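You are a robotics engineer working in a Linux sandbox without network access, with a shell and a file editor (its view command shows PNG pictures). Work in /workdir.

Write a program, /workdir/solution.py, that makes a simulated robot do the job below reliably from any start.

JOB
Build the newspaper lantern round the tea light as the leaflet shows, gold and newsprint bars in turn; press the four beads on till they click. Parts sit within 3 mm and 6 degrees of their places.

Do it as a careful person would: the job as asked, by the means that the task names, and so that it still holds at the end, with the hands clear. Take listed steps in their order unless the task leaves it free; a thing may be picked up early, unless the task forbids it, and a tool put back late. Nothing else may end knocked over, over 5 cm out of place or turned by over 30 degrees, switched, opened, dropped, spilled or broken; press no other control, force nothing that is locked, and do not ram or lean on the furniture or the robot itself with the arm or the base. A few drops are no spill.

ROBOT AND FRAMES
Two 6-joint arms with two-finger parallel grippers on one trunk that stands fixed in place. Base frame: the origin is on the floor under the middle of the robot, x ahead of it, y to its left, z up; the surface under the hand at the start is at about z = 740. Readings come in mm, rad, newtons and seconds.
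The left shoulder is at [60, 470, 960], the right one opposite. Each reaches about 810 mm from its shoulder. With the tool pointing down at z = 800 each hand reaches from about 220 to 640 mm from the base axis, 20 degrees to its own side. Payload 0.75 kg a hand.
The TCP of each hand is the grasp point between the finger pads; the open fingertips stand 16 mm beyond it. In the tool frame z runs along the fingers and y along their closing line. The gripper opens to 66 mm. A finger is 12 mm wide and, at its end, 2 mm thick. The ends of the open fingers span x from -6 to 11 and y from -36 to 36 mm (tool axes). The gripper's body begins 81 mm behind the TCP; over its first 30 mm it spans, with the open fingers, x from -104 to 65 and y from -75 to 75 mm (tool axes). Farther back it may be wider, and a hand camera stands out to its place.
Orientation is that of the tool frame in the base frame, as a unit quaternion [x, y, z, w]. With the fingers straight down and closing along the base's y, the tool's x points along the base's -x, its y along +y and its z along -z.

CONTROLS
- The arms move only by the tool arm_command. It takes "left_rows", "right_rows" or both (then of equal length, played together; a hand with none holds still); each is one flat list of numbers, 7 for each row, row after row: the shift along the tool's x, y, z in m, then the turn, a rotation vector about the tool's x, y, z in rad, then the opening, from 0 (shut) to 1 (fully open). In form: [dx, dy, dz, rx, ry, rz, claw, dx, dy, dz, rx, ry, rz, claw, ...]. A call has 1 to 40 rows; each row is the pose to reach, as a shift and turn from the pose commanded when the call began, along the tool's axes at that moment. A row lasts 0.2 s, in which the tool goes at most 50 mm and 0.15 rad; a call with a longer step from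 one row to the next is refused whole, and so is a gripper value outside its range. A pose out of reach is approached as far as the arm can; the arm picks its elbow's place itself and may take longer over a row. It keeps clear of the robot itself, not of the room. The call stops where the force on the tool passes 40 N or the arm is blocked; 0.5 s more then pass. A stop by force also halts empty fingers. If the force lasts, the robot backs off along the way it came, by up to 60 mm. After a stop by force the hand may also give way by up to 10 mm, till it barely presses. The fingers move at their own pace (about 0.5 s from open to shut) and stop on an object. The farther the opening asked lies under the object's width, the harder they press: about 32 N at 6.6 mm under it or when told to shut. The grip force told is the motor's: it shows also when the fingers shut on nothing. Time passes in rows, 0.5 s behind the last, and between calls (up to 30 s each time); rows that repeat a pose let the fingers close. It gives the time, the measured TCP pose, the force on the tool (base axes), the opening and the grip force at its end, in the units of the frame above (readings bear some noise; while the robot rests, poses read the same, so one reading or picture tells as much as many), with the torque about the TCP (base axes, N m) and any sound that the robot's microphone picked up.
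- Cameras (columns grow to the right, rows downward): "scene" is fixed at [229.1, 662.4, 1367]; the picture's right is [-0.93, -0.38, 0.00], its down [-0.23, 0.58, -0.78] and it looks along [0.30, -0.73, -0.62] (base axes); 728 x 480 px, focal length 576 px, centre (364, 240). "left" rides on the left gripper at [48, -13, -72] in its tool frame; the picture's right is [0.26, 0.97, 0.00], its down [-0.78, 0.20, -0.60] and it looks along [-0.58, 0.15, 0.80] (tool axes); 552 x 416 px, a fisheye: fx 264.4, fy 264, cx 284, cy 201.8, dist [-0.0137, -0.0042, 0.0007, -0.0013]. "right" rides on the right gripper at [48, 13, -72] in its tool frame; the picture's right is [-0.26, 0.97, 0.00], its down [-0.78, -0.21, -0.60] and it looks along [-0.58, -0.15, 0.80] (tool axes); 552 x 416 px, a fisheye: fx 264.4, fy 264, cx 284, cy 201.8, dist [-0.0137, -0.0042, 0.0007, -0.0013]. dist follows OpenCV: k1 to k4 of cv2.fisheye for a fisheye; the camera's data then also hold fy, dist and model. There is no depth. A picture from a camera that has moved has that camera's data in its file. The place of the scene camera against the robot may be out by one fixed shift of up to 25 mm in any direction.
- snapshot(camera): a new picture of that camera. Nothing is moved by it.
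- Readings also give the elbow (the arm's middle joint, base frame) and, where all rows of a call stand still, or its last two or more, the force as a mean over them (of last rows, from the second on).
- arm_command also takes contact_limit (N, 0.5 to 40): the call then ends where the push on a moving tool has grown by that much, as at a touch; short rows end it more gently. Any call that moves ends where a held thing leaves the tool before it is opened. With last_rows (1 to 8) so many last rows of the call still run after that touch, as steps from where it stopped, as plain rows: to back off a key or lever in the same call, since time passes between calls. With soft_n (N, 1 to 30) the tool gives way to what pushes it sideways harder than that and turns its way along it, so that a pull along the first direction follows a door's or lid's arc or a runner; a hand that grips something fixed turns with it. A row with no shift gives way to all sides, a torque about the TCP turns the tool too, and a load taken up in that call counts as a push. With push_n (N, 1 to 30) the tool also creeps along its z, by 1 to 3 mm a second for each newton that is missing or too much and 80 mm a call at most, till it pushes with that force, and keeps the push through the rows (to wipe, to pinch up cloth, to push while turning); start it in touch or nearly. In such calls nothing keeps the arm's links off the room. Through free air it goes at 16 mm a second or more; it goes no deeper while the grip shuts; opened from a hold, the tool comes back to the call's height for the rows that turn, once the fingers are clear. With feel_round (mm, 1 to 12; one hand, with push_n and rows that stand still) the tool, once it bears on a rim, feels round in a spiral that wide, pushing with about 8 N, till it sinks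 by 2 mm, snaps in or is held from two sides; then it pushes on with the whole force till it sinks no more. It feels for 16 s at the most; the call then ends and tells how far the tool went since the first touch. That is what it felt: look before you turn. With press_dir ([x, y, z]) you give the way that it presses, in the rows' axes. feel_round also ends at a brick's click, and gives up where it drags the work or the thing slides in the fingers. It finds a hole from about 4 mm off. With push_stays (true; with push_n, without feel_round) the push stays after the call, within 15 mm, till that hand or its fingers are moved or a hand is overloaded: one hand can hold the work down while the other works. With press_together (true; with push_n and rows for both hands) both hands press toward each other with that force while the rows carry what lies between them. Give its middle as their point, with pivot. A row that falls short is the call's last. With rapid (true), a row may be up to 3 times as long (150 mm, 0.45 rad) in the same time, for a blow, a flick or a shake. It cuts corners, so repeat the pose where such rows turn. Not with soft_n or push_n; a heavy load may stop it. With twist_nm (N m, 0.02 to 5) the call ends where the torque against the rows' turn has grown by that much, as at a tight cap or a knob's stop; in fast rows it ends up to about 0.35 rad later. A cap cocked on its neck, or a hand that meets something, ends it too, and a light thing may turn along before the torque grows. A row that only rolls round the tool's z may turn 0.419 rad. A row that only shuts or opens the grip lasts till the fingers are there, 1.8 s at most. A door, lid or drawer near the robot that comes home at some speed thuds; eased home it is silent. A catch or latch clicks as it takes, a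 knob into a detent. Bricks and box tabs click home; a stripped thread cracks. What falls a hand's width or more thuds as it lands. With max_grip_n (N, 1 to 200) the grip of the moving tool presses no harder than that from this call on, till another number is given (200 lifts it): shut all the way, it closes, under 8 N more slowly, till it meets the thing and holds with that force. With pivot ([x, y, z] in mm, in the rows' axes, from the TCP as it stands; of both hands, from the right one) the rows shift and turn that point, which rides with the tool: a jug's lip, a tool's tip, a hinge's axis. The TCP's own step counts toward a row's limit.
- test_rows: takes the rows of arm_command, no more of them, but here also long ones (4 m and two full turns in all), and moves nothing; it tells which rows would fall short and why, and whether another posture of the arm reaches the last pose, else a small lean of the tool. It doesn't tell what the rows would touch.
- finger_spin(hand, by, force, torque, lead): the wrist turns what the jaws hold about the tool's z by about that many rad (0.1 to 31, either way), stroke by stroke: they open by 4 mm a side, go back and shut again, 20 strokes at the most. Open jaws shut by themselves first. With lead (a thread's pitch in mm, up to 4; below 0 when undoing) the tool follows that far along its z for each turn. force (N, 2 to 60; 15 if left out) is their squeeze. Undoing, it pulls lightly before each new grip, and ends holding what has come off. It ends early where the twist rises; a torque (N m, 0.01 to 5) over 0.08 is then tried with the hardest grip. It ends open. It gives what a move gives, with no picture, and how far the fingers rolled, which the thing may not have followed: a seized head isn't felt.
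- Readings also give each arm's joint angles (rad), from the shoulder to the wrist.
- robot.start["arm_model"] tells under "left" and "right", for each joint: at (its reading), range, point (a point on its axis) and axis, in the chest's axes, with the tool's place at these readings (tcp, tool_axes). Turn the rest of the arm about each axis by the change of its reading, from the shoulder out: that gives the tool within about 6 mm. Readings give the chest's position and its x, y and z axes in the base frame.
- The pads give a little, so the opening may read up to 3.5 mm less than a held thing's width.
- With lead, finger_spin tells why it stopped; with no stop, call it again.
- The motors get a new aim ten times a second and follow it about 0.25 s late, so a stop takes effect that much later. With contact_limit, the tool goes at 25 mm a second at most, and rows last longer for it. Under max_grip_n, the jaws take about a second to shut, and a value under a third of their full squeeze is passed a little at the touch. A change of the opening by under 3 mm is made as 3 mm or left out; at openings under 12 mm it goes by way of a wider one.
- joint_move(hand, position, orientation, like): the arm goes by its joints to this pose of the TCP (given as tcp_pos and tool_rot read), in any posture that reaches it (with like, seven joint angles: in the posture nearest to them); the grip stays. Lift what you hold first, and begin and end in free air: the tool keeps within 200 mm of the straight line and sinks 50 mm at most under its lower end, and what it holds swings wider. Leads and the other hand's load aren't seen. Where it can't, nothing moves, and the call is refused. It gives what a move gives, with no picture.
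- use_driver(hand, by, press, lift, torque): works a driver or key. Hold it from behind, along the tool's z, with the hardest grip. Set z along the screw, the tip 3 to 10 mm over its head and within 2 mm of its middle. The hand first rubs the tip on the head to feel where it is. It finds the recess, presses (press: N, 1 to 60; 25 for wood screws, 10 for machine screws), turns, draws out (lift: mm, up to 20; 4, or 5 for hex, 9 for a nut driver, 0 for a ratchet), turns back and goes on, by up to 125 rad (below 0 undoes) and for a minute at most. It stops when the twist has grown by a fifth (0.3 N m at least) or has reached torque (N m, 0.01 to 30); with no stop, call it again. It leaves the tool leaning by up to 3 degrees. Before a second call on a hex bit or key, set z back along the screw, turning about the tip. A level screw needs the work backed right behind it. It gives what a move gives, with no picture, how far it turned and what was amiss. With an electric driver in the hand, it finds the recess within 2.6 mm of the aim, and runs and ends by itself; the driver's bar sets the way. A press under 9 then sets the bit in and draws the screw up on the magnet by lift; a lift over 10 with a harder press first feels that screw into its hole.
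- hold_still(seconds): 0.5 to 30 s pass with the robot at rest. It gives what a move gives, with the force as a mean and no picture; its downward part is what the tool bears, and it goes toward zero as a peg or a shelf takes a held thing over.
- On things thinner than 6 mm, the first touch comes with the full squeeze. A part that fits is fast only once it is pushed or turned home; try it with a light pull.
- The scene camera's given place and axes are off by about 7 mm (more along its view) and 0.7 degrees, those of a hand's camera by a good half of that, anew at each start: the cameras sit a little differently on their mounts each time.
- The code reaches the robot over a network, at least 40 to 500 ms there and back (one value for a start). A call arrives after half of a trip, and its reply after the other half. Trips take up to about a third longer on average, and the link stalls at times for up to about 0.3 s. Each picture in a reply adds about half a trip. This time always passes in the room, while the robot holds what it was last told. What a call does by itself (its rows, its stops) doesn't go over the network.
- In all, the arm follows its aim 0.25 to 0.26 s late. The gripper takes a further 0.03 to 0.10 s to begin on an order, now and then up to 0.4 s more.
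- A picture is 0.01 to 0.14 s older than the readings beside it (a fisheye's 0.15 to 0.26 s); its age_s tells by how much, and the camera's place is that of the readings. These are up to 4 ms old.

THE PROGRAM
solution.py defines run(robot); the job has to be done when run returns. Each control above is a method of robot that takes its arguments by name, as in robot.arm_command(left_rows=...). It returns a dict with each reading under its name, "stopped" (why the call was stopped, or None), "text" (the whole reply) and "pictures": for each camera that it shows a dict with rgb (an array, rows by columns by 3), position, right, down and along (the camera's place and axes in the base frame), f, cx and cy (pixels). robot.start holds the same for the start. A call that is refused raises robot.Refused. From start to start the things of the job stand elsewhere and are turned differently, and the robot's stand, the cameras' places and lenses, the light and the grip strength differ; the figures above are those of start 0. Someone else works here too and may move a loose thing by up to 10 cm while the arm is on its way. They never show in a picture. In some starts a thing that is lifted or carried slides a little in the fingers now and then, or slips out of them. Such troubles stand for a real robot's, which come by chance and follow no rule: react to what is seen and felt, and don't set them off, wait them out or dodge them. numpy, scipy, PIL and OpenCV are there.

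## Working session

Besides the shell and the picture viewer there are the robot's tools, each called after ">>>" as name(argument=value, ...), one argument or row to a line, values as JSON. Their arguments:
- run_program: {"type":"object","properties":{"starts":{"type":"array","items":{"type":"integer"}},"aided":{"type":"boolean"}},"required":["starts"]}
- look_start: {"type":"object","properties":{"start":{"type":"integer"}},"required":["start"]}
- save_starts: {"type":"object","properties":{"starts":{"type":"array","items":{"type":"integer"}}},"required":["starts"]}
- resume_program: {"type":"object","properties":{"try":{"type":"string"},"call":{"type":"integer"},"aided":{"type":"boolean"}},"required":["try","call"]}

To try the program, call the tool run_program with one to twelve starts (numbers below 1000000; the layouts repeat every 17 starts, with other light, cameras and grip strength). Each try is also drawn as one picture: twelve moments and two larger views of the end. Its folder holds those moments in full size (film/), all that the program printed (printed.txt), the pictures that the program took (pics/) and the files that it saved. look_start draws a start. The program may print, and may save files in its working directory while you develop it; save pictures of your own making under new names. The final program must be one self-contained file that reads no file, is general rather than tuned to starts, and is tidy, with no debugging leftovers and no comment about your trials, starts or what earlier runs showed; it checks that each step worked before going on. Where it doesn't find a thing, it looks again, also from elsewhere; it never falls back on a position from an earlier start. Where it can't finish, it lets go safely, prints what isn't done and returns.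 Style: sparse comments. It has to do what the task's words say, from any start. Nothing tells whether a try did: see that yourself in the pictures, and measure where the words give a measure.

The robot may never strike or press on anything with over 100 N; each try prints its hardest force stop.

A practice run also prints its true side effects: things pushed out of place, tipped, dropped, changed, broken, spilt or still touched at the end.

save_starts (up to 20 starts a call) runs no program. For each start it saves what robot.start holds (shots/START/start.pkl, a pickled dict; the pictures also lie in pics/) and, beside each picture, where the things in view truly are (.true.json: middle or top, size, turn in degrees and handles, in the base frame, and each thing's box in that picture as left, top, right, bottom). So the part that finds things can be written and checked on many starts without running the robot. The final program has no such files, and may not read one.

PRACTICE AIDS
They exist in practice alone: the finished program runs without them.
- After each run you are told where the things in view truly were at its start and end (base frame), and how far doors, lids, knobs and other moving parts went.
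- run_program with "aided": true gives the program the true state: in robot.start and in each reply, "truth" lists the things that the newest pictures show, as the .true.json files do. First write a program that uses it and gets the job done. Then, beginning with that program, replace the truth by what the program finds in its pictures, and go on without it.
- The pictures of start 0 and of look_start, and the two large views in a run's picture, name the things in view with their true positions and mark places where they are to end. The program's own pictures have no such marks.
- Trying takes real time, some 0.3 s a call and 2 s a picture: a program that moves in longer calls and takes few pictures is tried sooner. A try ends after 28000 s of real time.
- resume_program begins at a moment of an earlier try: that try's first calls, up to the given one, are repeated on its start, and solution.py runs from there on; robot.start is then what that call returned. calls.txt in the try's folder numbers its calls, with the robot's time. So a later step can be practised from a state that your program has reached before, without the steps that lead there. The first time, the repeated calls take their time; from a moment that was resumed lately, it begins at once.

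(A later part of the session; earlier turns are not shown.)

```bash
cd /workdir && cat src/d_view.py src/e_arm.py
```

```text
# ---------------------------------------------------------------- pictures

def blur(image, sigma):
    return cv2.GaussianBlur(np.float32(image), (0, 0), sigma)


class View:
    """A fisheye picture with the camera's pose in the site frame."""

    def __init__(self, picture, camera):
        self.camera = camera
        self.focal = np.array([picture['f'], picture.get('fy', picture['f'])], float)
        self.centre = np.array([picture['cx'], picture['cy']], float)
        self.dist = np.array(picture['dist'], float)
        self.rgb = np.asarray(picture['rgb'], np.float32)
        logs = np.log(blur(self.rgb, 0.6) + 4)
        self.looks = np.dstack([logs[..., 0] - logs[..., 1], logs[..., 2] - logs[..., 1], logs[..., 1]])
        lit = self.looks[::3, ::3][self.looks[::3, ::3, 2] > 4.2]
        blueness = lit[:, 1] - lit[:, 0]
        self.blue = np.median(lit[blueness > np.percentile(blueness, 97) - 0.12], 0)
        red, blue, level = (self.blue + LOOKS).T
        self.colours = np.exp(level[:, None] + np.c_[red, 0 * red, blue])
        self.level, self.maps = self.looks[..., 2] - self.blue[2], {}
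        gripper = np.uint8((self.level < -0.55) & (self.likeness(BLACK, 0.15) > 0.3))
        self.free = 1 - np.float32(cv2.dilate(cv2.morphologyEx(gripper, cv2.MORPH_OPEN, np.ones((15, 15))), np.ones((11, 11))))

    def likeness(self, stuff, tolerance):
        return np.exp(-0.5 * np.sum((self.looks[..., :2] - self.blue[:2] - LOOKS[stuff, :2]) ** 2, -1) / tolerance ** 2)

    def evidence(self, kind):
        """How much each pixel looks like a kind of part. Gold differs from the table's wood by its fine grain."""
        if kind not in self.maps:
            stuffs = {solid.stuff for solid in kind.shape}
            found = [self.likeness(stuff, tolerance) for stuff, tolerance in
                     ((NEWS, 0.1), (WHITE, 0.1), (GREEN, 0.3), (RED, 0.25)) if stuff in stuffs]
            if kind.shape[0].stuff == GOLD:
                golden = cv2.erode(self.likeness(GOLD, 0.16), np.ones((3, 3))) ** 3 + 1e-4
                mean = blur(self.level * golden, 2.5) / blur(golden, 2.5)
                grain = blur(np.abs(self.level - mean) * golden, 1.5) / blur(golden, 1.5)
                found.append(self.likeness(GOLD, 0.16) * np.clip((grain - 0.015) / 0.04, 0, 1))
            lit = 1 if kind in (BEAD, CROWN) else np.clip((blur(self.level, 1) + 0.95) / 0.4, 0, 1)
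            self.maps[kind] = blur(np.max(found, 0) * lit, 1.2)
        return self.maps[kind]

    def pixels(self, rays):
        d = rays @ self.camera[:3, :3]
        r = np.maximum(np.hypot(d[..., 0], d[..., 1]), 1e-9)
        angle = np.arctan2(r, d[..., 2])
        bent = angle * np.polyval(np.r_[self.dist[::-1], 1], np.minimum(angle, 1.4) ** 2)
        return self.centre + self.focal * d[..., :2] * (bent / r)[..., None]

    def project(self, points):
        return self.pixels(np.asarray(points, float) - self.camera[:3, 3])

    def shows(self, pixels, margin=2):
        size = np.array(self.rgb.shape[1::-1])
        return (np.all((pixels > margin) & (pixels < size - 1 - margin), -1)
                & (np.linalg.norm(pixels - self.centre, axis=-1) < 0.98 * self.focal[0] - margin))

    @staticmethod
    def sample(image, pixels):
        grid = np.ascontiguousarray(pixels, np.float32)
        return cv2.remap(np.float32(image), grid, None, cv2.INTER_LINEAR, borderMode=cv2.BORDER_REPLICATE)


class Edges:
    """The outline points of a body that a view should show, and how well each offset across them fits."""

    CHROMA = np.array([1.0, 1.0, 0.35])
    STEP = 0.5

    def __init__(self, view, solids, place, others, reach, spacing=4.0):
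        eye, focal = view.camera[:3, 3], view.focal[0]
        local = carry(inv(place), eye)
        points, outs, inner = [], [], []
        for solid in solids:
            p, tangent = solid.outline(local, spacing / focal)
            out = unit(np.cross(p - local, tangent))
            points.append(p)
            outs.append(out * np.sign(np.sum(out * (p - solid.centre), 1))[:, None])
            inner.append(np.full(len(p), solid.stuff))
        points, outs, inner = carry(place, np.vstack(points)), np.vstack(outs) @ place[:3, :3].T, np.hstack(inner)
        keep = view.shows(view.project(points), 4)
        points, outs, inner = points[keep], outs[keep], inner[keep]
        far, rays = np.linalg.norm(points - eye, axis=1), unit(points - eye)
        sides = np.cross(rays, outs)
        probes = [(1, 0), (3, 0), (-1.5, 0), (1.5, 2.5), (1.5, -2.5)]
        probes = unit(np.vstack([rays + (a * outs + b * sides) / focal for a, b in probes]))
        depth, stuff, which = (a.reshape(5, -1) for a in cast([(solids, place)] + others, eye, probes))
        outer = stuff[0]
        contrast = (LOOKS[outer] - LOOKS[inner]) * self.CHROMA
        beyond = np.where(inner == HOLE, which == 0, (depth > far - 1) | (stuff == TABLE))
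        keep = (np.all(beyond[[0, 1, 3, 4]], 0) & (stuff[1] == outer)
                & (which[2] == 0) & (stuff[2] == inner) & (np.linalg.norm(contrast, axis=1) > 0.13))
        self.points, self.outs, self.inner, self.outer = points[keep], outs[keep], inner[keep], outer[keep]
        self.scale, contrast = focal / far[keep], contrast[keep]
        self.offsets = np.arange(-reach - 4, reach + 4.1, self.STEP)
        self.score = np.zeros((keep.sum(), len(self.offsets)))
        if not keep.any():
            return
        lines = rays[keep, None] + outs[keep, None] * self.offsets[:, None] / focal
        grids = [view.pixels(lines + k * sides[keep, None] / focal) for k in (-1.3, 0, 1.3)]
        looks = sum(view.sample(view.looks, grid) for grid in grids) / 3 * self.CHROMA
        size = np.linalg.norm(contrast, axis=1)[:, None]
        slope = gaussian_filter1d(np.einsum('nsc,nc->ns', looks, contrast), 2, 1, order=1) / size ** 2
        self.score = np.clip(slope * 7.5, 0, 1.3) * view.shows(grids[1])
        # For the exact place, a mix of the channels that is blind to the shading of the inner stuff.
        inside, outside = view.colours[self.inner], view.colours[self.outer]
        blind = outside - unit(inside) * np.sum(outside * unit(inside), 1)[:, None]
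        distinct = np.linalg.norm(blind, axis=1) > 0.07 * np.linalg.norm(outside, axis=1)
        mix = np.where((distinct & (self.inner < BLACK))[:, None], blind, outside - inside)
        profile = np.einsum('nsc,nc->ns', sum(view.sample(view.rgb, grid) for grid in grids), mix)
        self.sharp = np.maximum(gaussian_filter1d(profile, 2, 1, order=1), 0)
        self.trust = np.minimum(size[:, 0] / 0.45, 1) ** 2

    def peaks(self, expected, width):
        """The best edge near each expected offset, and its strength."""
        rows = np.arange(len(self.score))
        top = np.zeros_like(self.score)
        top[:, 1:-1] = self.score[:, 1:-1] * ((self.score[:, 1:-1] >= self.score[:, :-2])
                                              & (self.score[:, 1:-1] >= self.score[:, 2:]))
        k = np.argmax(np.minimum(top, 0.8) * np.exp(-0.5 * ((self.offsets - expected[:, None]) / (2 * width)) ** 2), 1)
        strength = np.minimum(top[rows, k], 0.8) / 0.8
        near = np.exp(-0.5 * ((np.arange(len(self.offsets)) - k[:, None]) / 4.0) ** 2)
        k = np.clip(np.argmax(self.sharp * near * (self.score > 0.1), 1), 1, len(self.offsets) - 2)
        a, b, c = (self.sharp[rows, k + i] for i in (-1, 0, 1))
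        fine = np.clip((a - c) / np.minimum(2 * (a - 2 * b + c), -1e-6), -1, 1)
        return self.offsets[k] + self.STEP * fine, strength


class Fit:
    """A body's pose fitted to views. Its spread holds for shifts and turns of a frame (hinge) fixed in the body."""

    def __init__(self, sights, guess, spread, reaches=(10, 4), prior=None, hinge=np.eye(4)):
        prior = guess if prior is None else prior
        self.spread = np.diag(np.square(spread)) if np.ndim(spread) == 1 else spread
        stiffness = np.linalg.inv(self.spread)
        self.place, self.cover, self.count = guess, 0.0, 0
        for reach in reaches:
            self.edges = [Edges(view, solids, self.place, others, reach) for view, solids, others in sights]
            edges = [e for e in self.edges if len(e.points)]
            if not edges:
                self.cover, self.count = 0.0, 0
                return
            back = inv(self.place @ hinge)
            points = carry(back, np.vstack([e.points for e in edges]))
            outs = np.vstack([e.outs for e in edges]) @ back[:3, :3].T
            slopes = np.c_[outs, np.cross(points, outs)] * np.hstack([e.scale for e in edges])[:, None]
            trust = np.hstack([e.trust for e in edges])
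            cuts = np.cumsum([len(e.points) for e in edges])[:-1]
            pull, move = twist(back @ prior @ hinge), np.zeros(6)
            for width in np.geomspace(reach * 0.6, max(0.7, reach / 8), 7):
                expected = slopes @ move
                found, strength = np.hstack([e.peaks(x, width) for e, x in zip(edges, np.split(expected, cuts))])
                weight = trust * strength ** 2 / (1 + ((found - expected) / width) ** 2) ** 2 / (1 + width ** 2)
                normal = slopes.T @ (slopes * weight[:, None]) + stiffness
                move = np.linalg.solve(normal, slopes.T @ (weight * found) + stiffness @ pull)
            self.place = self.place @ hinge @ untwist(move) @ inv(hinge)
            self.misses = found - slopes @ move
            self.good = (np.abs(self.misses) < 1.5) & (strength > 0.4)
            self.count, self.spread = int(self.good.sum()), np.linalg.inv(normal)
            self.cover = float(trust @ self.good / trust.sum())


# ---------------------------------------------------------------- arms

UPPER_ARM, ELBOW_BEND, FOREARM, HAND = 305.85, 0.196, 300.0, 199.7
LOWEST = np.array([-2.9, -1.7, 0.55, -2.9, 0.3, -2.9])
HIGHEST = np.array([2.9, 1.15, 2.9, 2.9, 2.1, 2.9])
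DOWN = ry(np.pi)
GAPE = 66.0
# How far the command must lead each joint against friction and sag: when it falls and when it rises.
LEADS = np.array([[-2.5, -54, -13, -2, -3, -2], [2.5, -6, -1, 2, 3, 2]]) / 1000
STIFFNESS = np.array([200, 200, 200, 60, 60, 20])  # N m per rad


def forward(side, q):
    """The tool's pose in the base frame. side is 1 for the left arm and -1 for the right."""
    turret = rz(-side * q[0])
    forearm = turret @ ry(q[1] + q[2])
    tool = forearm @ rz(-side * q[3]) @ ry(q[4]) @ rz(-side * q[5])
    wrist = (60, side * 470, 960) + UPPER_ARM * turret @ ry(q[1] + ELBOW_BEND)[:, 2] + FOREARM * forearm[:, 2]
    return pose(tool, wrist + HAND * tool[:, 2])


def backward(side, tools):
    """Joint angles for one pose or many, elbow up; a pose out of reach gives a straight elbow."""
    x, y, z = np.moveaxis(tools[..., :3, 3] - HAND * tools[..., :3, 2] - (60, side * 470, 960), -1, 0)
    heading, out = np.arctan2(y, x), np.hypot(x, y)
    bend = np.arccos(np.clip((out ** 2 + z ** 2 - UPPER_ARM ** 2 - FOREARM ** 2) / (2 * UPPER_ARM * FOREARM), -1, 1))
    lean = np.arctan2(out, z) - np.arctan2(FOREARM * np.sin(bend), UPPER_ARM + FOREARM * np.cos(bend))
    ch, sh, c, s = (a[..., None] for a in (np.cos(heading), np.sin(heading), np.cos(lean + bend), np.sin(lean + bend)))
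    ahead = ch * tools[..., 0, :3] + sh * tools[..., 1, :3]
    across = ch * tools[..., 1, :3] - sh * tools[..., 0, :3]
    under, along = c * ahead - s * tools[..., 2, :3], s * ahead + c * tools[..., 2, :3]
    return np.stack([-side * heading, lean - ELBOW_BEND, bend + ELBOW_BEND,
                     -side * np.arctan2(across[..., 2], under[..., 2]), np.arccos(np.clip(along[..., 2], -1, 1)),
                     -side * np.arctan2(along[..., 1], -along[..., 0])], -1)


def slopes_of(function, values):
    """How a pose changes, in its own frame, with each of the values it depends on."""
    back = inv(function(values))
    return np.array([twist(back @ function(values + step)) for step in np.eye(len(values)) * 1e-5]).T / 1e-5


def between(a, b, share):
    return pose(a[:3, :3] @ rot(share * rotvec(inv(a) @ b)), a[:3, 3] + share * (b[:3, 3] - a[:3, 3]))


def raised(tools, rise):
    """Tool poses drawn back as steeply as the slot between the fingers allows."""
    across, tools = tools[..., :3, 1], tools.copy()
    tools[..., :3, 3] += rise * unit(UP - across * across[..., 2:])
    return tools


class Gauge:
    """Kalman filter for an arm's errors: its stand, joint zeros, tool, and a rest that fades as the arm moves."""

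    REST = np.square([1.0, 1.0, 1.0, 0.005, 0.005, 0.005])

    def __init__(self, side, site):
        self.side, self.site, self.anchor = side, site, np.zeros(6)
        self.errors = np.zeros(24)
        self.spread = np.diag(np.r_[np.square([25, 25, 8, 0.01, 0.01, 0.1, 0.02, 0.02, 0.03, 0.05, 0.05, 0.05,
                                               1.5, 1.5, 1.5, 0.008, 0.008, 0.008]), self.REST])

    def fade(self, q):
        return np.exp(-np.linalg.norm((q - self.anchor) * [2, 2, 2, 1, 1, 0.7]))

    def tool(self, q, errors=None):
        """The true tool pose in the site frame at these joint readings."""
        e = self.errors if errors is None else errors
        return (untwist(e[:6]) @ inv(self.site) @ forward(self.side, q + e[6:12])
                @ untwist(e[12:18] + self.fade(q) * e[18:]))

    def joints(self, tools, rest=0.0):
        e = self.errors
        return backward(self.side, self.site @ inv(untwist(e[:6])) @ tools @ inv(untwist(e[12:18] + rest * e[18:]))) - e[6:12]

    def exact_joints(self, tool):
        return self.joints(tool, self.fade(self.joints(tool)))

    def doubt(self, q):
        """Moves the filter to these readings and gives the spread of the tool's pose there."""
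        keep = np.r_[np.ones(18), np.full(6, self.fade(q))]
        self.errors, self.anchor = self.errors * keep, q
        self.spread = self.spread * np.outer(keep, keep) + np.diag(np.r_[np.zeros(18), self.REST * (1.03 - keep[-1] ** 2)])
        slopes = slopes_of(lambda e: self.tool(q, e), self.errors)
        return slopes @ self.spread @ slopes.T

    def learn(self, q, tool, spread):
        """Takes in the pose and spread that a picture gave, starting from doubt(q)."""
        slopes = slopes_of(lambda e: self.tool(q, e), self.errors)
        before = slopes @ self.spread @ slopes.T
        gain = self.spread @ slopes.T @ np.linalg.inv(before)
        for _ in range(3):
            self.errors = self.errors + gain @ twist(inv(self.tool(q)) @ tool)
        self.spread = self.spread - gain @ (before - spread) @ gain.T


class Hand:
    """An arm with its gripper and camera. Poses are true ones, in the site frame."""

    def __init__(self, robot, name):
        self.robot, self.name, self.side = robot, name, 1 if name == 'left' else -1
        self.gauge, self.opening, self.clicked = Gauge(self.side, pose()), GAPE, False
        self.read(robot.start)
        self.mount = self.told_mount = inv(forward(self.side, self.q)) @ camera_of(robot.start['pictures'][name])
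        self.aim, self.trim, self.synced, self.load = self.q, np.zeros(6), False, None

    def read(self, reply):
        self.reply, self.stopped, self.width = reply, reply['stopped'], reply[self.name + '_width']
        self.clicked |= bool(re.search('heard.*(snap|click)', reply['text']))
        told = pose(Rotation.from_quat(reply[self.name + '_tool_rot']).as_matrix(), reply[self.name + '_tcp_pos'])
        q = np.delete(reply[self.name + '_joint angles'], 2)
        weights = np.array([0.01, 0.01, 0.01, 1, 1, 1])
        slopes = slopes_of(lambda j: forward(self.side, j), q) * weights[:, None]
        rest = twist(inv(forward(self.side, q)) @ told) * weights
        self.q = q + np.linalg.solve(slopes.T @ slopes + np.eye(6), slopes.T @ rest)

    @property
    def tool(self):
        return self.gauge.tool(self.q)

    def snapshot(self):
        picture = self.robot.snapshot(camera=self.name)['pictures'][self.name]
        self.q = backward(self.side, camera_of(picture) @ inv(self.told_mount))
        return picture

    def take(self, part, hold, grasp):
        self.load, part.hand, part.hold, part.grasp = part, self, hold, grasp

    def let_go(self):
        part, self.load = self.load, None
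        part.rest, part.hand = part.place, None

    def sync(self):
        if not self.synced:
            self.jump(self.q)

    def jump(self, q):
        """Goes to joint readings by an absolute move, after which the commanded pose is known."""
        goal = forward(self.side, q)
        self.read(self.robot.joint_move(hand=self.name, position=goal[:3, 3].tolist(),
                                        orientation=Rotation.from_matrix(goal[:3, :3]).as_quat().tolist(),
                                        like=np.insert(q, 2, 0).tolist()))
        self.aim, self.synced = q, not self.stopped

    def send(self, aims, **options):
        """Plays commanded joint angles as rows; False if the robot stopped on the way."""
        goals, last = [], forward(self.side, self.aim)
        for aim in aims:
            goal = forward(self.side, aim)
            step = twist(inv(last) @ goal)
            count = int(max(np.linalg.norm(step[:3]) / 48, np.linalg.norm(step[3:]) / 0.145)) + 1
            goals += [between(last, goal, (i + 1) / count) for i in range(count)]
            last = goal
        for start in range(0, len(goals), 40):
            back, batch = inv(forward(self.side, self.aim)), goals[start:start + 40]
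            rows = [np.r_[twist(back @ goal) / [1000, 1000, 1000, 1, 1, 1], self.opening / GAPE] for goal in batch]
            self.read(self.robot.arm_command(**{self.name + '_rows': np.ravel(rows).tolist()}, **options))
            self.aim = backward(self.side, batch[-1])
            if self.stopped:
                self.aim, self.synced = self.q, False
                return False
        return True

    def follow(self, path, **options):
        """Takes the joint readings along a path, leading each joint by its friction."""
        aims, last, aim = [], self.q, self.aim
        for q in path:
            moving = np.abs(q - last) > 0.001
            aim = np.where(moving, q + self.trim + np.where(q > last, LEADS[1], LEADS[0]), aim)
            last = np.where(moving, q, last)
            aims.append(aim)
        return self.send(aims, **options)

    def straight(self, start, goal, step):
        move = twist(inv(start) @ goal)
        count = int(max(np.linalg.norm(move[:3]), 300 * np.linalg.norm(move[3:])) / step) + 1
        return [self.gauge.exact_joints(between(start, goal, (i + 1) / count)) for i in range(count)]

    def line(self, goal, step=30.0, **options):
        return self.follow(self.straight(self.tool, goal, step), **options)

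    def settle(self, goal, point, within=(0.6, 0.6, 2.0), tries=4):
        """Comes down to a pose, again and again if need be, each joint always from the same side."""
        for attempt in range(tries):
            q, above = self.gauge.exact_joints(goal), raised(goal, 9)
            away = self.gauge.exact_joints(above) - q
            away = np.where(away < 0, -1, 1) * np.maximum(np.abs(away), [0.004, 0.012, 0.01, 0.008, 0.008, 0.008])
            away[1] = -abs(away[1])
            path = self.straight(self.tool, above, 15)[:-1] + [q + away * s for s in (1, 1, 0.75, 0.5, 0.25, 0)]
            if not self.follow(path):
                return False
            miss = carry(self.tool, point) - carry(goal, point)
            log('    settle', miss)
            self.trim += self.steps_for(-np.clip(miss, -4, 4) * (0.8 if attempt == 0 else 0.5), point)
            level = unit(goal[:3, 1] * [1, 1, 0])
            if np.all(np.abs([miss @ np.cross(level, UP), miss @ level, miss[2]]) < within):
                return True
        return False

    def slopes(self, point):
        """How a point of the tool moves, and how the tool turns, in the site's axes with each joint."""
        slopes = slopes_of(lambda q: self.gauge.tool(q) @ shift(*point), self.q)
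        return np.vstack([self.tool[:3, :3] @ slopes[:3], self.tool[:3, :3] @ slopes[3:]])

    def steps_for(self, move, point):
        slopes = self.slopes(point) * np.array([1, 1, 1, 100, 100, 100])[:, None]
        return np.linalg.solve(slopes.T @ slopes + 400 * np.eye(6), slopes.T @ np.r_[move, 0, 0, 0])

    def grip(self, opening, **options):
        self.opening = float(np.clip(opening, 0, GAPE))
        rows = [0.0] * 6 + [self.opening / GAPE]
        self.read(self.robot.arm_command(**{self.name + '_rows': rows}, **options))


def camera_of(picture):
    axes = Rotation.from_matrix(np.c_[picture['right'], picture['down'], picture['along']]).as_matrix()
    return pose(axes, picture['position'])
```

```bash
cd /workdir && cat src/f_room.py src/g_kinds.py src/h_see.py
```

```text
# ---------------------------------------------------------------- room to move

def balls(points, radius):
    points = np.vstack(points)
    return np.c_[points, np.full(len(points), radius)]


def circle(radius, count, x=0.0, y=0.0, z=0.0):
    a = np.arange(count) * TAU / count
    return np.c_[x + radius * np.cos(a), y + radius * np.sin(a), np.full(count, z)]


def rim(xs, ys, z):
    corners = np.array([(xs[i], ys[j], z) for i, j in ((0, 0), (0, 1), (1, 1), (1, 0), (0, 0))])
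    return [np.linspace(a, b, int(np.linalg.norm(b - a) / 7)) for a, b in zip(corners, corners[1:])]


def moved(place, bulk):
    return np.c_[carry(place, bulk[:, :3]), bulk[:, 3]]


FITTINGS = np.vstack([
    balls([np.linspace((*p, FOOT_TOP), (*p, POST_TOP - POST_RADIUS), 16) for p in POSTS], POST_RADIUS),
    balls([peg.centre + 2 * UP for peg in PEGS], 3.5),
    balls([(x, y, 3) for x in (20, 80) for y in (-180, -240)], 3),
    balls(rim((-58, 58), (-58, 58), FOOT_TOP - 2) + [circle(23, 24, z=FOOT_TOP + 2)], 2)])
BOARD_RIM = balls(rim((-158, 118), (-278, 278), -2), 2)

PALM = [box((-20, 20), (-76, 76), (-105, -81), BLACK), box((20, 65), (-28, 28), (-105, -74), BLACK),
        box((-120, -20), (-22, 22), (-140, -95), BLACK), box((-42, 32), (-35, 35), (-230, -105), BLACK)]
ARM_BULK = np.vstack([balls([(0, y, z) for y in (-30, 30) for z in (5, -25, -55)], 28),
                      balls([(0, y, -95) for y in (-55, 0, 55)] + [(x, 0, -105) for x in (-95, -50, 40)], 36),
                      balls([(0, 0, z) for z in (-140, -180, -220)], 45)])
TIP = np.array([4.5, 0.0, 16.0])


def beyond_board(x, y):
    return np.maximum(np.abs(x + 20) - 140, np.abs(y) - 280)


def beyond_foot(x, y):
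    return np.maximum(np.abs(x), np.abs(y)) - FOOT_HALF


def floor_height(x, y):
    return np.where(beyond_foot(x, y) < 0, FOOT_TOP, np.where(beyond_board(x, y) < 0, 0, -BOARD_THICK))


def gripper_gap(tools, width, bulk):
    """How far the gripper stays from a set of balls, for each of many tool poses. The palm gets a margin."""
    hulls = [(hull, side * width / 2, 0) for side in (-1, 1) for hull in FINGERS[side]] + [(hull, 0, 4) for hull in PALM]
    local = (bulk[None, :, :3] - tools[:, None, :3, 3]) @ tools[:, :3, :3]
    gap = np.full(len(tools), 80.0)
    for hull, y, margin in hulls:
        points = local - (0, y, 0)
        row, column = np.nonzero(np.sum((points - hull.centre) ** 2, 2) < (hull.bound + 35 + bulk[:, 3]) ** 2)
        away = (points[row, column] @ hull.planes[:, :3].T + hull.planes[:, 3]).max(1)
        np.minimum.at(gap, row, away - bulk[column, 3] - margin)
    return gap


def ground_gap(tools, width, wall):
    """How far the gripper stays above the work and before the leaflet, whose foot is at x = wall or beyond."""
    corners = np.vstack([hull.corners + (0, side * width / 2, 0) for side in (-1, 1) for hull in FINGERS[side]]
                        + [hull.corners for hull in PALM])
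    x, y, z = np.moveaxis(corners @ tools[:, :3, :3].transpose(0, 2, 1) + tools[:, None, :3, 3], -1, 0)
    # Fingertips may go near the ground; the palm may not.
    allowance = np.where(corners[:, 2] > 0, 4, np.where(corners[:, 2] < -70, -4, 0))
    return np.minimum(z - floor_height(x, y) + allowance, (wall + 0.7 * (z + BOARD_THICK) - x) * 0.8).min(1)


def load_gap(places, load, bulk):
    """How far a part stays from a set of balls, for each of many poses."""
    points = load[:, :3] @ places[:, :3, :3].transpose(0, 2, 1) + places[:, None, :3, 3]
    away, index = cKDTree(bulk[:, :3]).query(points, k=2)
    return ((away - bulk[index, 3]).min(2) - load[:, 3]).min(1)


def strain(q):
    """A cost for postures in which the arm is inexact: elbow or wrist nearly straight."""
    cost = ((np.maximum(1.0 - q[..., 2], 0) / 0.2) ** 2 + (np.maximum(0.8 - q[..., 4], 0) / 0.25) ** 2
            + 0.04 * (q[..., 3] ** 2 + q[..., 5] ** 2))
    return np.where(np.all((q > LOWEST) & (q < HIGHEST), -1), cost, np.inf)


# ---------------------------------------------------------------- the parts

def sphere(count):
    """Directions spread evenly all round."""
    z, a = 1 - (2 * np.arange(count) + 1) / count, np.arange(count) * 2.39996
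    return np.c_[np.sqrt(1 - z * z) * np.cos(a), np.sqrt(1 - z * z) * np.sin(a), z]


def grip_at(x, depth, tilt, heading=0.0):
    """The tool's pose on a part, with the lower corner of the fingertips at that depth."""
    return pose(rz(heading) @ ry(tilt) @ DOWN, (x, 0, depth + 4.9 * abs(np.sin(tilt)))) @ shift(*-TIP)


class Hold:
    """A way to hold parts.

    widths: the least and the most that the gripper reads in it; wide, loose: the openings to come down over a
    part and to let it go; grips: tool poses on the part, each with its cost.
    """

    def __init__(self, widths, wide, loose, grips):
        self.widths, self.wide, self.loose = widths, wide, loose
        self.grips, self.fees = (np.array(a) for a in zip(*grips))


class Kind:
    """What all parts of one sort share.

    period: the turn after which it looks the same, 0 if it is round; under: from its origin down to its underside;
    mouth: the height at which it meets its place; clear: the agreement with pictures that leaves no doubt;
    holds: the first is for building, the others only for setting it down elsewhere.
    """

    def __init__(self, name, count, shape, bulk, period, under, mouth, clear, holds):
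        self.name, self.count, self.shape, self.bulk, self.period = name, count, shape, bulk, period
        self.under, self.mouth, self.clear, self.holds, self.hold = under, mouth, clear, holds, holds[0]
        self.turns = np.array([pose(rz(a)) for a in np.arange(0, TAU - 0.01, period or TAU / 24)])
        if period:
            self.turns = np.vstack([self.turns, self.turns @ pose(rx(np.pi))])
        self.holes = [solid for solid in shape if solid.stuff == HOLE]
        many = np.repeat(bulk, 100 // len(bulk) + 1, 0)
        ways = sphere(len(many))[np.arange(len(many)) * 37 % len(many)]
        skin, halo = many[:, :3] + 0.75 * many[:, 3:] * ways, many[:, :3] + (many[:, 3:] + 11) * unit(ways * (1, 1, 0))
        halo = halo[(cdist(halo, bulk[:, :3]) - bulk[:, 3]).min(1) > 8]
        self.probes = np.vstack([skin, halo])
        self.signs = np.r_[np.full(len(skin), 1 / len(skin)), np.full(len(halo), -0.6 / len(halo))]


TILTS = np.arange(-0.9, 0.65, 0.1)
BY_RODS = Hold((3, 6), 19, 12,
               [(grip_at(x, depth, tilt), (x / 22) ** 2 + (tilt / 0.6) ** 2 + (depth + 5))
                for depth in (-5, -2.5) for x in (-18, -9, 0, 9, 18) for tilt in TILTS if abs(x - 16 * np.tan(tilt)) < 22])
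ASKEW = Hold((3, 13.5), 24, 22,
             [(pose(rx(side * roll)) @ grip_at(x, -4.5, tilt), (x / 22) ** 2 + (tilt / 0.6) ** 2 + fee)
              for roll, fee in ((0, 0), (0.25, 0.5), (0.5, 2), (1.05, 0), (1.2, 0.5), (1.35, 2), (1.55, 6))
              for side in (-1, 1) for x in (-14, 0, 14) for tilt in TILTS[1::2] if abs(x - 16 * np.tan(tilt)) < 22])
BY_EYE = Hold((15, 22), 33, 28,
              [(grip_at(x, -4.5, tilt, heading), 1 + (heading / 0.8) ** 2 + (tilt / 0.6) ** 2)
               for x in (-SPAN, SPAN) for heading in np.arange(-0.9, 1, 0.3) for tilt in TILTS[1::2]])


def bar_kind(name, stuff):
    shape = ([Cylinder((x, 0, -7), (x, 0, 7), EYE_RADIUS, stuff) for x in (-SPAN, SPAN)]
             + [Cylinder((-33, 0, z), (33, 0, z), 3.5, stuff, rims=False) for z in (-3.5, 3.5)]
             + [Spot((x, 0, 7 * side), side * UP, 2.9) for x in (-SPAN, SPAN) for side in (-1, 1)])
    bulk = balls([circle(6.5, 8, x, 0, z) for x in (-SPAN, SPAN) for z in (-3.5, 3.5)]
                 + [np.linspace((-30, 0, z), (30, 0, z), 11) for z in (-3.5, 3.5)], 3.5)
    return Kind(name, 4, shape, bulk, np.pi, 7, POST_TOP, 0.62, (BY_RODS, ASKEW, BY_EYE))


GOLD_BAR, NEWS_BAR = bar_kind('gold bar', GOLD), bar_kind('newsprint bar', NEWS)
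BARS = (GOLD_BAR, NEWS_BAR)
CROWN = Kind('crown', 1,
             [Cylinder((x, y, -4), (x, y, 4), EYE_RADIUS, GOLD) for x, y in POSTS]
             + [Cylinder((*p * 0.58, 0), (*p * 0.85, 0), 3, GOLD, rims=False) for p in POSTS]
             + hoop(32.5, 4, -2, RED) + hoop(32.5, 4, 2, RED),
             np.vstack([balls([circle(6, 8, *p) for p in POSTS], 4), balls([circle(32.5, 40, z=z) for z in (-2, 2)], 2),
                        balls([(*p * s, 0) for p in POSTS for s in (0.64, 0.72, 0.8)], 3)]),
             np.pi / 2, 4, POST_TOP, 0.4,
             [Hold((1.5, 5.5), 18, 10,
                   [(pose(rz(a)) @ grip_at(32.5, -3.3, tilt, heading), (a / 0.5) ** 2 + (tilt / 0.4) ** 2)
                    for a in (-0.35, 0, 0.35) for heading in (-np.pi / 2, np.pi / 2) for tilt in TILTS[1::2]])])
LIGHT = Kind('tea light', 1,
             [Cylinder((0, 0, 0), (0, 0, 18), 19, WHITE), Cylinder((0, 0, 18), (0, 0, 34), 3, GOLD, rims=False)],
             balls([circle(15, 16, z=4), circle(15, 16, z=14), circle(8, 8, z=14), (0, 0, 24), (0, 0, 32)], 4),
             0, 0, FOOT_TOP + 4.5, 0.55,
             [Hold((32, 39), 51, 44, [(grip_at(0, 7, tilt), (tilt / 0.5) ** 2) for tilt in TILTS])])
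BY_SIDES = Hold((12, 19), 28, 23, [(pose(ry(tilt) @ DOWN) @ shift(-TIP[0], 0, -13), min((tilt / 0.7) ** 2, 3 * abs(tilt)))
                                   for tilt in np.arange(-3.15, 3.1, 0.15)])
ANYHOW = Hold((12, 19), 25, 23,
              [(pose(rz(a) @ rx(roll) @ ry(tilt) @ DOWN) @ shift(x - TIP[0], 0, depth - 16),
                3.5 + 0.4 * abs(x) - 0.7 * depth + roll ** 2)
               for a in (0, TAU / 48) for roll in np.arange(-0.45, 0.5, 0.15) for tilt in np.arange(-0.9, 0.95, 0.15)
               for x in (-2.5, 0, 2.5) for depth in (1.5, 3)])
BEAD = Kind('bead', 4, [Ball((0, 0, 0), 8.8, GREEN)], balls([(0, 0, 0)], 9), 0, 7, POST_TOP, 0.44, (BY_SIDES, ANYHOW))
KINDS = (CROWN, LIGHT, NEWS_BAR, GOLD_BAR, BEAD)


class Part:
    def __init__(self, kind):
        self.kind, self.rest, self.views = kind, pose(), []
        self.hand = self.hold = self.grasp = self.goal = self.seat = self.giver = None
        self.handled = self.misses = 0
        self.studied = self.steady = self.clicked = self.done = False

    @property
    def place(self):
        return self.hand.tool @ self.grasp if self.hand else self.rest

    @place.setter
    def place(self, place):
        self.rest = place
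        if self.hand:
            self.grasp = inv(self.hand.tool) @ place

    @property
    def body(self):
        return self.kind.shape, self.place

    @property
    def bulk(self):
        return moved(self.place, self.kind.bulk)


# ---------------------------------------------------------------- finding things in pictures

def plane(xs, ys, z):
    """Points of a level plane as a picture: x along the rows, y down the columns."""
    return np.stack(np.broadcast_arrays(xs[None, :], ys[:, None], float(z)), -1)


def find_site(view):
    """The rough pose of the board and the foot, from a view whose camera is given in the base frame."""
    xs, ys, table = np.arange(0, 1000, 5.0), np.arange(-800, 800, 5.0), 740 + BOARD_THICK
    maps = np.zeros((len(ys), len(xs), 2), np.float32)
    for k, (stuff, z) in enumerate(((BLUE, table), (BROWN, table + FOOT_TOP))):
        pixels = view.project(plane(xs, ys, z))
        maps[..., k] = view.sample((view.level > -0.95) * (view.likeness(stuff, 0.12) - 0.3), pixels) * view.shows(pixels)
    best = (-np.inf,)
    for yaw in np.arange(-0.4, 0.41, 0.05):
        x, y, _ = np.moveaxis(plane(np.arange(-250, 251, 5.0), np.arange(-380, 381, 5.0), 0) @ rz(yaw), -1, 0)
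        foot, out = beyond_foot(x, y) < 0, beyond_board(x, y)
        pattern = np.float32(np.dstack([(out < 0) * 1.0 - (out > 0) * (out < 50) - 4 * foot, 3 * foot]))
        _, score, _, (i, j) = cv2.minMaxLoc(cv2.matchTemplate(maps, pattern, cv2.TM_CCORR))
        best = max(best, (score, yaw, xs[i] + 250, ys[j] + 380))
    return pose(rz(best[1]), (*best[2:], table))


SURFACE = plane(np.arange(-204, 301, 2.0), np.arange(-480, 481, 2.0), 0)
SURFACE[..., 2] = blur(floor_height(SURFACE[..., 0], SURFACE[..., 1]), 3)


def top_view(kind, views, known):
    """How much each spot of the work surface looks like a part of this kind, leaving out the known balls."""
    points, total, weights = SURFACE + (kind.under + kind.bulk[:, 2].mean()) * UP, 0, 0.03
    for view in views:
        free, eye = view.free.copy(), view.camera[:3, 3]
        radii = (known[:, 3] + 1.5) * view.focal[0] / np.linalg.norm(known[:, :3] - eye, axis=1)
        for (x, y), radius in zip(view.project(known[:, :3]), radii):
            cv2.circle(free, (round(x), round(y)), round(radius) + 1, 0, -1)
        pixels, away = view.project(points), eye - points
        weight = view.shows(pixels, 4) * view.sample(free, pixels) * (230 * away[..., 2] / np.sum(away ** 2, -1)) ** 2
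        total, weights = total + weight * np.sqrt(view.sample(view.evidence(kind), pixels)), weights + weight
    return cv2.morphologyEx(np.float32((total / weights) ** 2), cv2.MORPH_TOPHAT, np.ones((21, 21)))


def likely_spots(kind, views, known, count):
    """Where the footprint of a kind fits the top view best: x, y and yaw."""
    top, grid = top_view(kind, views, known), plane(*[np.arange(-84, 85, 2.0)] * 2, 0)
    best, yaws = np.zeros(top.shape), np.zeros(top.shape)
    for yaw in np.arange(0, kind.period + 0.01, 0.08):
        away = (cdist(grid[..., :2].reshape(-1, 2), kind.bulk[:, :2] @ rz(-yaw)[:2, :2]) - kind.bulk[:, 3]).min(1)
        inside, around = away < 0, (away > 4) & (away < 12)
        score = cv2.filter2D(top, -1, np.float32(inside / inside.sum() - around / around.sum()).reshape(grid.shape[:2]))
        yaws[score > best], best = yaw, np.maximum(best, score)
    spots = []
    while len(spots) < count and best.max() > 0.15:
        at = np.unravel_index(np.argmax(best), best.shape)
        spots.append(np.r_[SURFACE[at][:2], yaws[at]])
        local = (SURFACE - SURFACE[at]) @ rz(yaws[at])
        best[np.hypot(np.maximum(np.abs(local[..., 0]) - kind.bulk[:, 0].max(), 0), local[..., 1]) < 14] = 0
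    return spots


def resting(kind, spots, roll):
    """The poses in which a part with that roll comes to lie at many spots (x, y, yaw)."""
    points, radii = kind.bulk[:, :3] @ rx(roll).T, kind.bulk[:, 3]
    if kind is BEAD:
        points, radii = points - kind.under * UP, 0 * radii
    c, s = np.cos(spots[:, 2:]), np.sin(spots[:, 2:])
    x, y = spots[:, :1] + c * points[:, 0] - s * points[:, 1], spots[:, 1:2] + s * points[:, 0] + c * points[:, 1]
    need = radii - BOARD_THICK
    for out, top in ((beyond_board(x, y), 0), (beyond_foot(x, y), FOOT_TOP)):
        need = np.where(out < radii, top + np.sqrt(np.maximum(radii ** 2 - np.maximum(out, 0) ** 2, 0)), need)
    pitches = np.arange(-0.3, 0.31, 0.025) if kind in BARS else np.zeros(1)
    heights = ((need - points[:, 2])[:, None] + pitches[:, None] * points[:, 0]).max(2)
    lowest = np.argmin(heights + np.abs(pitches), 1)
    places = np.tile(np.eye(4), (len(spots), 1, 1))
    places[:, :3, :3] = Rotation.from_euler('ZYX', np.c_[spots[:, 2], pitches[lowest], np.full(len(spots), roll)]).as_matrix()
    places[:, :3, 3] = np.c_[spots[:, :2], heights.min(1)]
    return places


def hole_darkness(view, centres, normals):
    """How much darker than its surround the mouth of each of many holes shows, and how squarely it is seen."""
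    across = unit(np.cross(normals, (0.31, 0.53, 0.79)))
    rims = [np.cos(a) * across + np.sin(a) * np.cross(normals, across) for a in np.arange(8) * TAU / 8]
    inside, around = (np.array([view.sample(view.level, view.project(centres + radius * r)) for r in rims])
                      for radius in (1.4, 4.8))
    pixels, facing = view.project(centres), np.sum(unit(view.camera[:3, 3] - centres) * normals, -1)
    return np.percentile(around, 25, axis=0) - inside.mean(0), facing * view.shows(pixels) * view.sample(view.free, pixels)


def agreement(kind, views, places):
    """For each of many poses: how well the part's looks show on it and not beside it, and how well its holes show."""
    def placed(points):
        return np.array(points) @ places[:, :3, :3].transpose(0, 2, 1) + places[:, None, :3, 3]

    probes, looks, seen, holes = placed(kind.probes), 0, 0.1, 0
    for view in views:
        pixels, near = view.project(probes), (230 / np.linalg.norm(view.camera[:3, 3] - places[0, :3, 3])) ** 2
        weight = near * view.shows(pixels) * view.sample(view.free, pixels)
        looks, seen = looks + (weight * view.sample(view.evidence(kind), pixels)) @ kind.signs, seen + weight.mean(1)
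        if kind.holes:
            centres = placed([hole.centre for hole in kind.holes])
            dark, facing = hole_darkness(view, centres, placed([h.centre + h.axes[:, 2] for h in kind.holes]) - centres)
            holes = holes + near / 2 * np.sum(np.clip((facing - 0.25) / 0.4, 0, 1) * (np.clip(dark / 0.8, 0, 1) - 0.25), 1)
    return (looks + holes) / seen


def spot_of(place):
    return np.r_[place[:2, 3], yaw_of(place)]


def lay(kind, views, spot, rolls=(0, 0.25, -0.25, 0.5, -0.5, np.pi / 2)):
    """How well the best resting pose near a spot (x, y, yaw) agrees with the views, and that pose."""
    steps = np.arange(-3, 4)
    grid = np.stack(np.meshgrid(steps, steps, steps / 60 if kind.period else [0]), -1).reshape(-1, 3)
    views, best = [view for view in views if view.shows(view.project((*spot[:2], 0)), -20)], (-np.inf,)
    for roll in rolls if kind in BARS else (0,):
        centre = spot
        for step in (2.5, 0.8):
            places = resting(kind, centre + step * grid, roll)
            score = agreement(kind, views, places) - 2e-3 * np.linalg.norm(grid * (1, 1, 60), axis=1)
            centre, place = centre + step * grid[np.argmax(score)], places[np.argmax(score)]
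        level = np.ptp(floor_height(*moved(place, kind.bulk)[:, :2].T)) == 0
        score = score.max() - (0.3 if level else 0.01) * np.sin(2 * abs(roll))
        if score > best[0]:
            best = score, place
    return best


def find_hole(view, centre):
    """The direction from a bead's centre to its hole, if the view shows it."""
    normals = sphere(4000)
    dark, facing = hole_darkness(view, centre + BEAD.under * normals[:, None], normals[:, None])
    around = view.sample(view.evidence(BEAD), view.project(centre + 8 * unit(normals[:, None] + 0.65 * sphere(14))))
    dark = dark[:, 0] * (facing[:, 0] > 0.35) * (np.median(around, 1) > 0.2)
    log('  hole', round(dark.max(), 2), round(facing[np.argmax(dark), 0], 2))
    return unit(np.maximum(dark - 0.8 * dark.max(), 0) @ normals) if dark.max() > 0.5 else None
```

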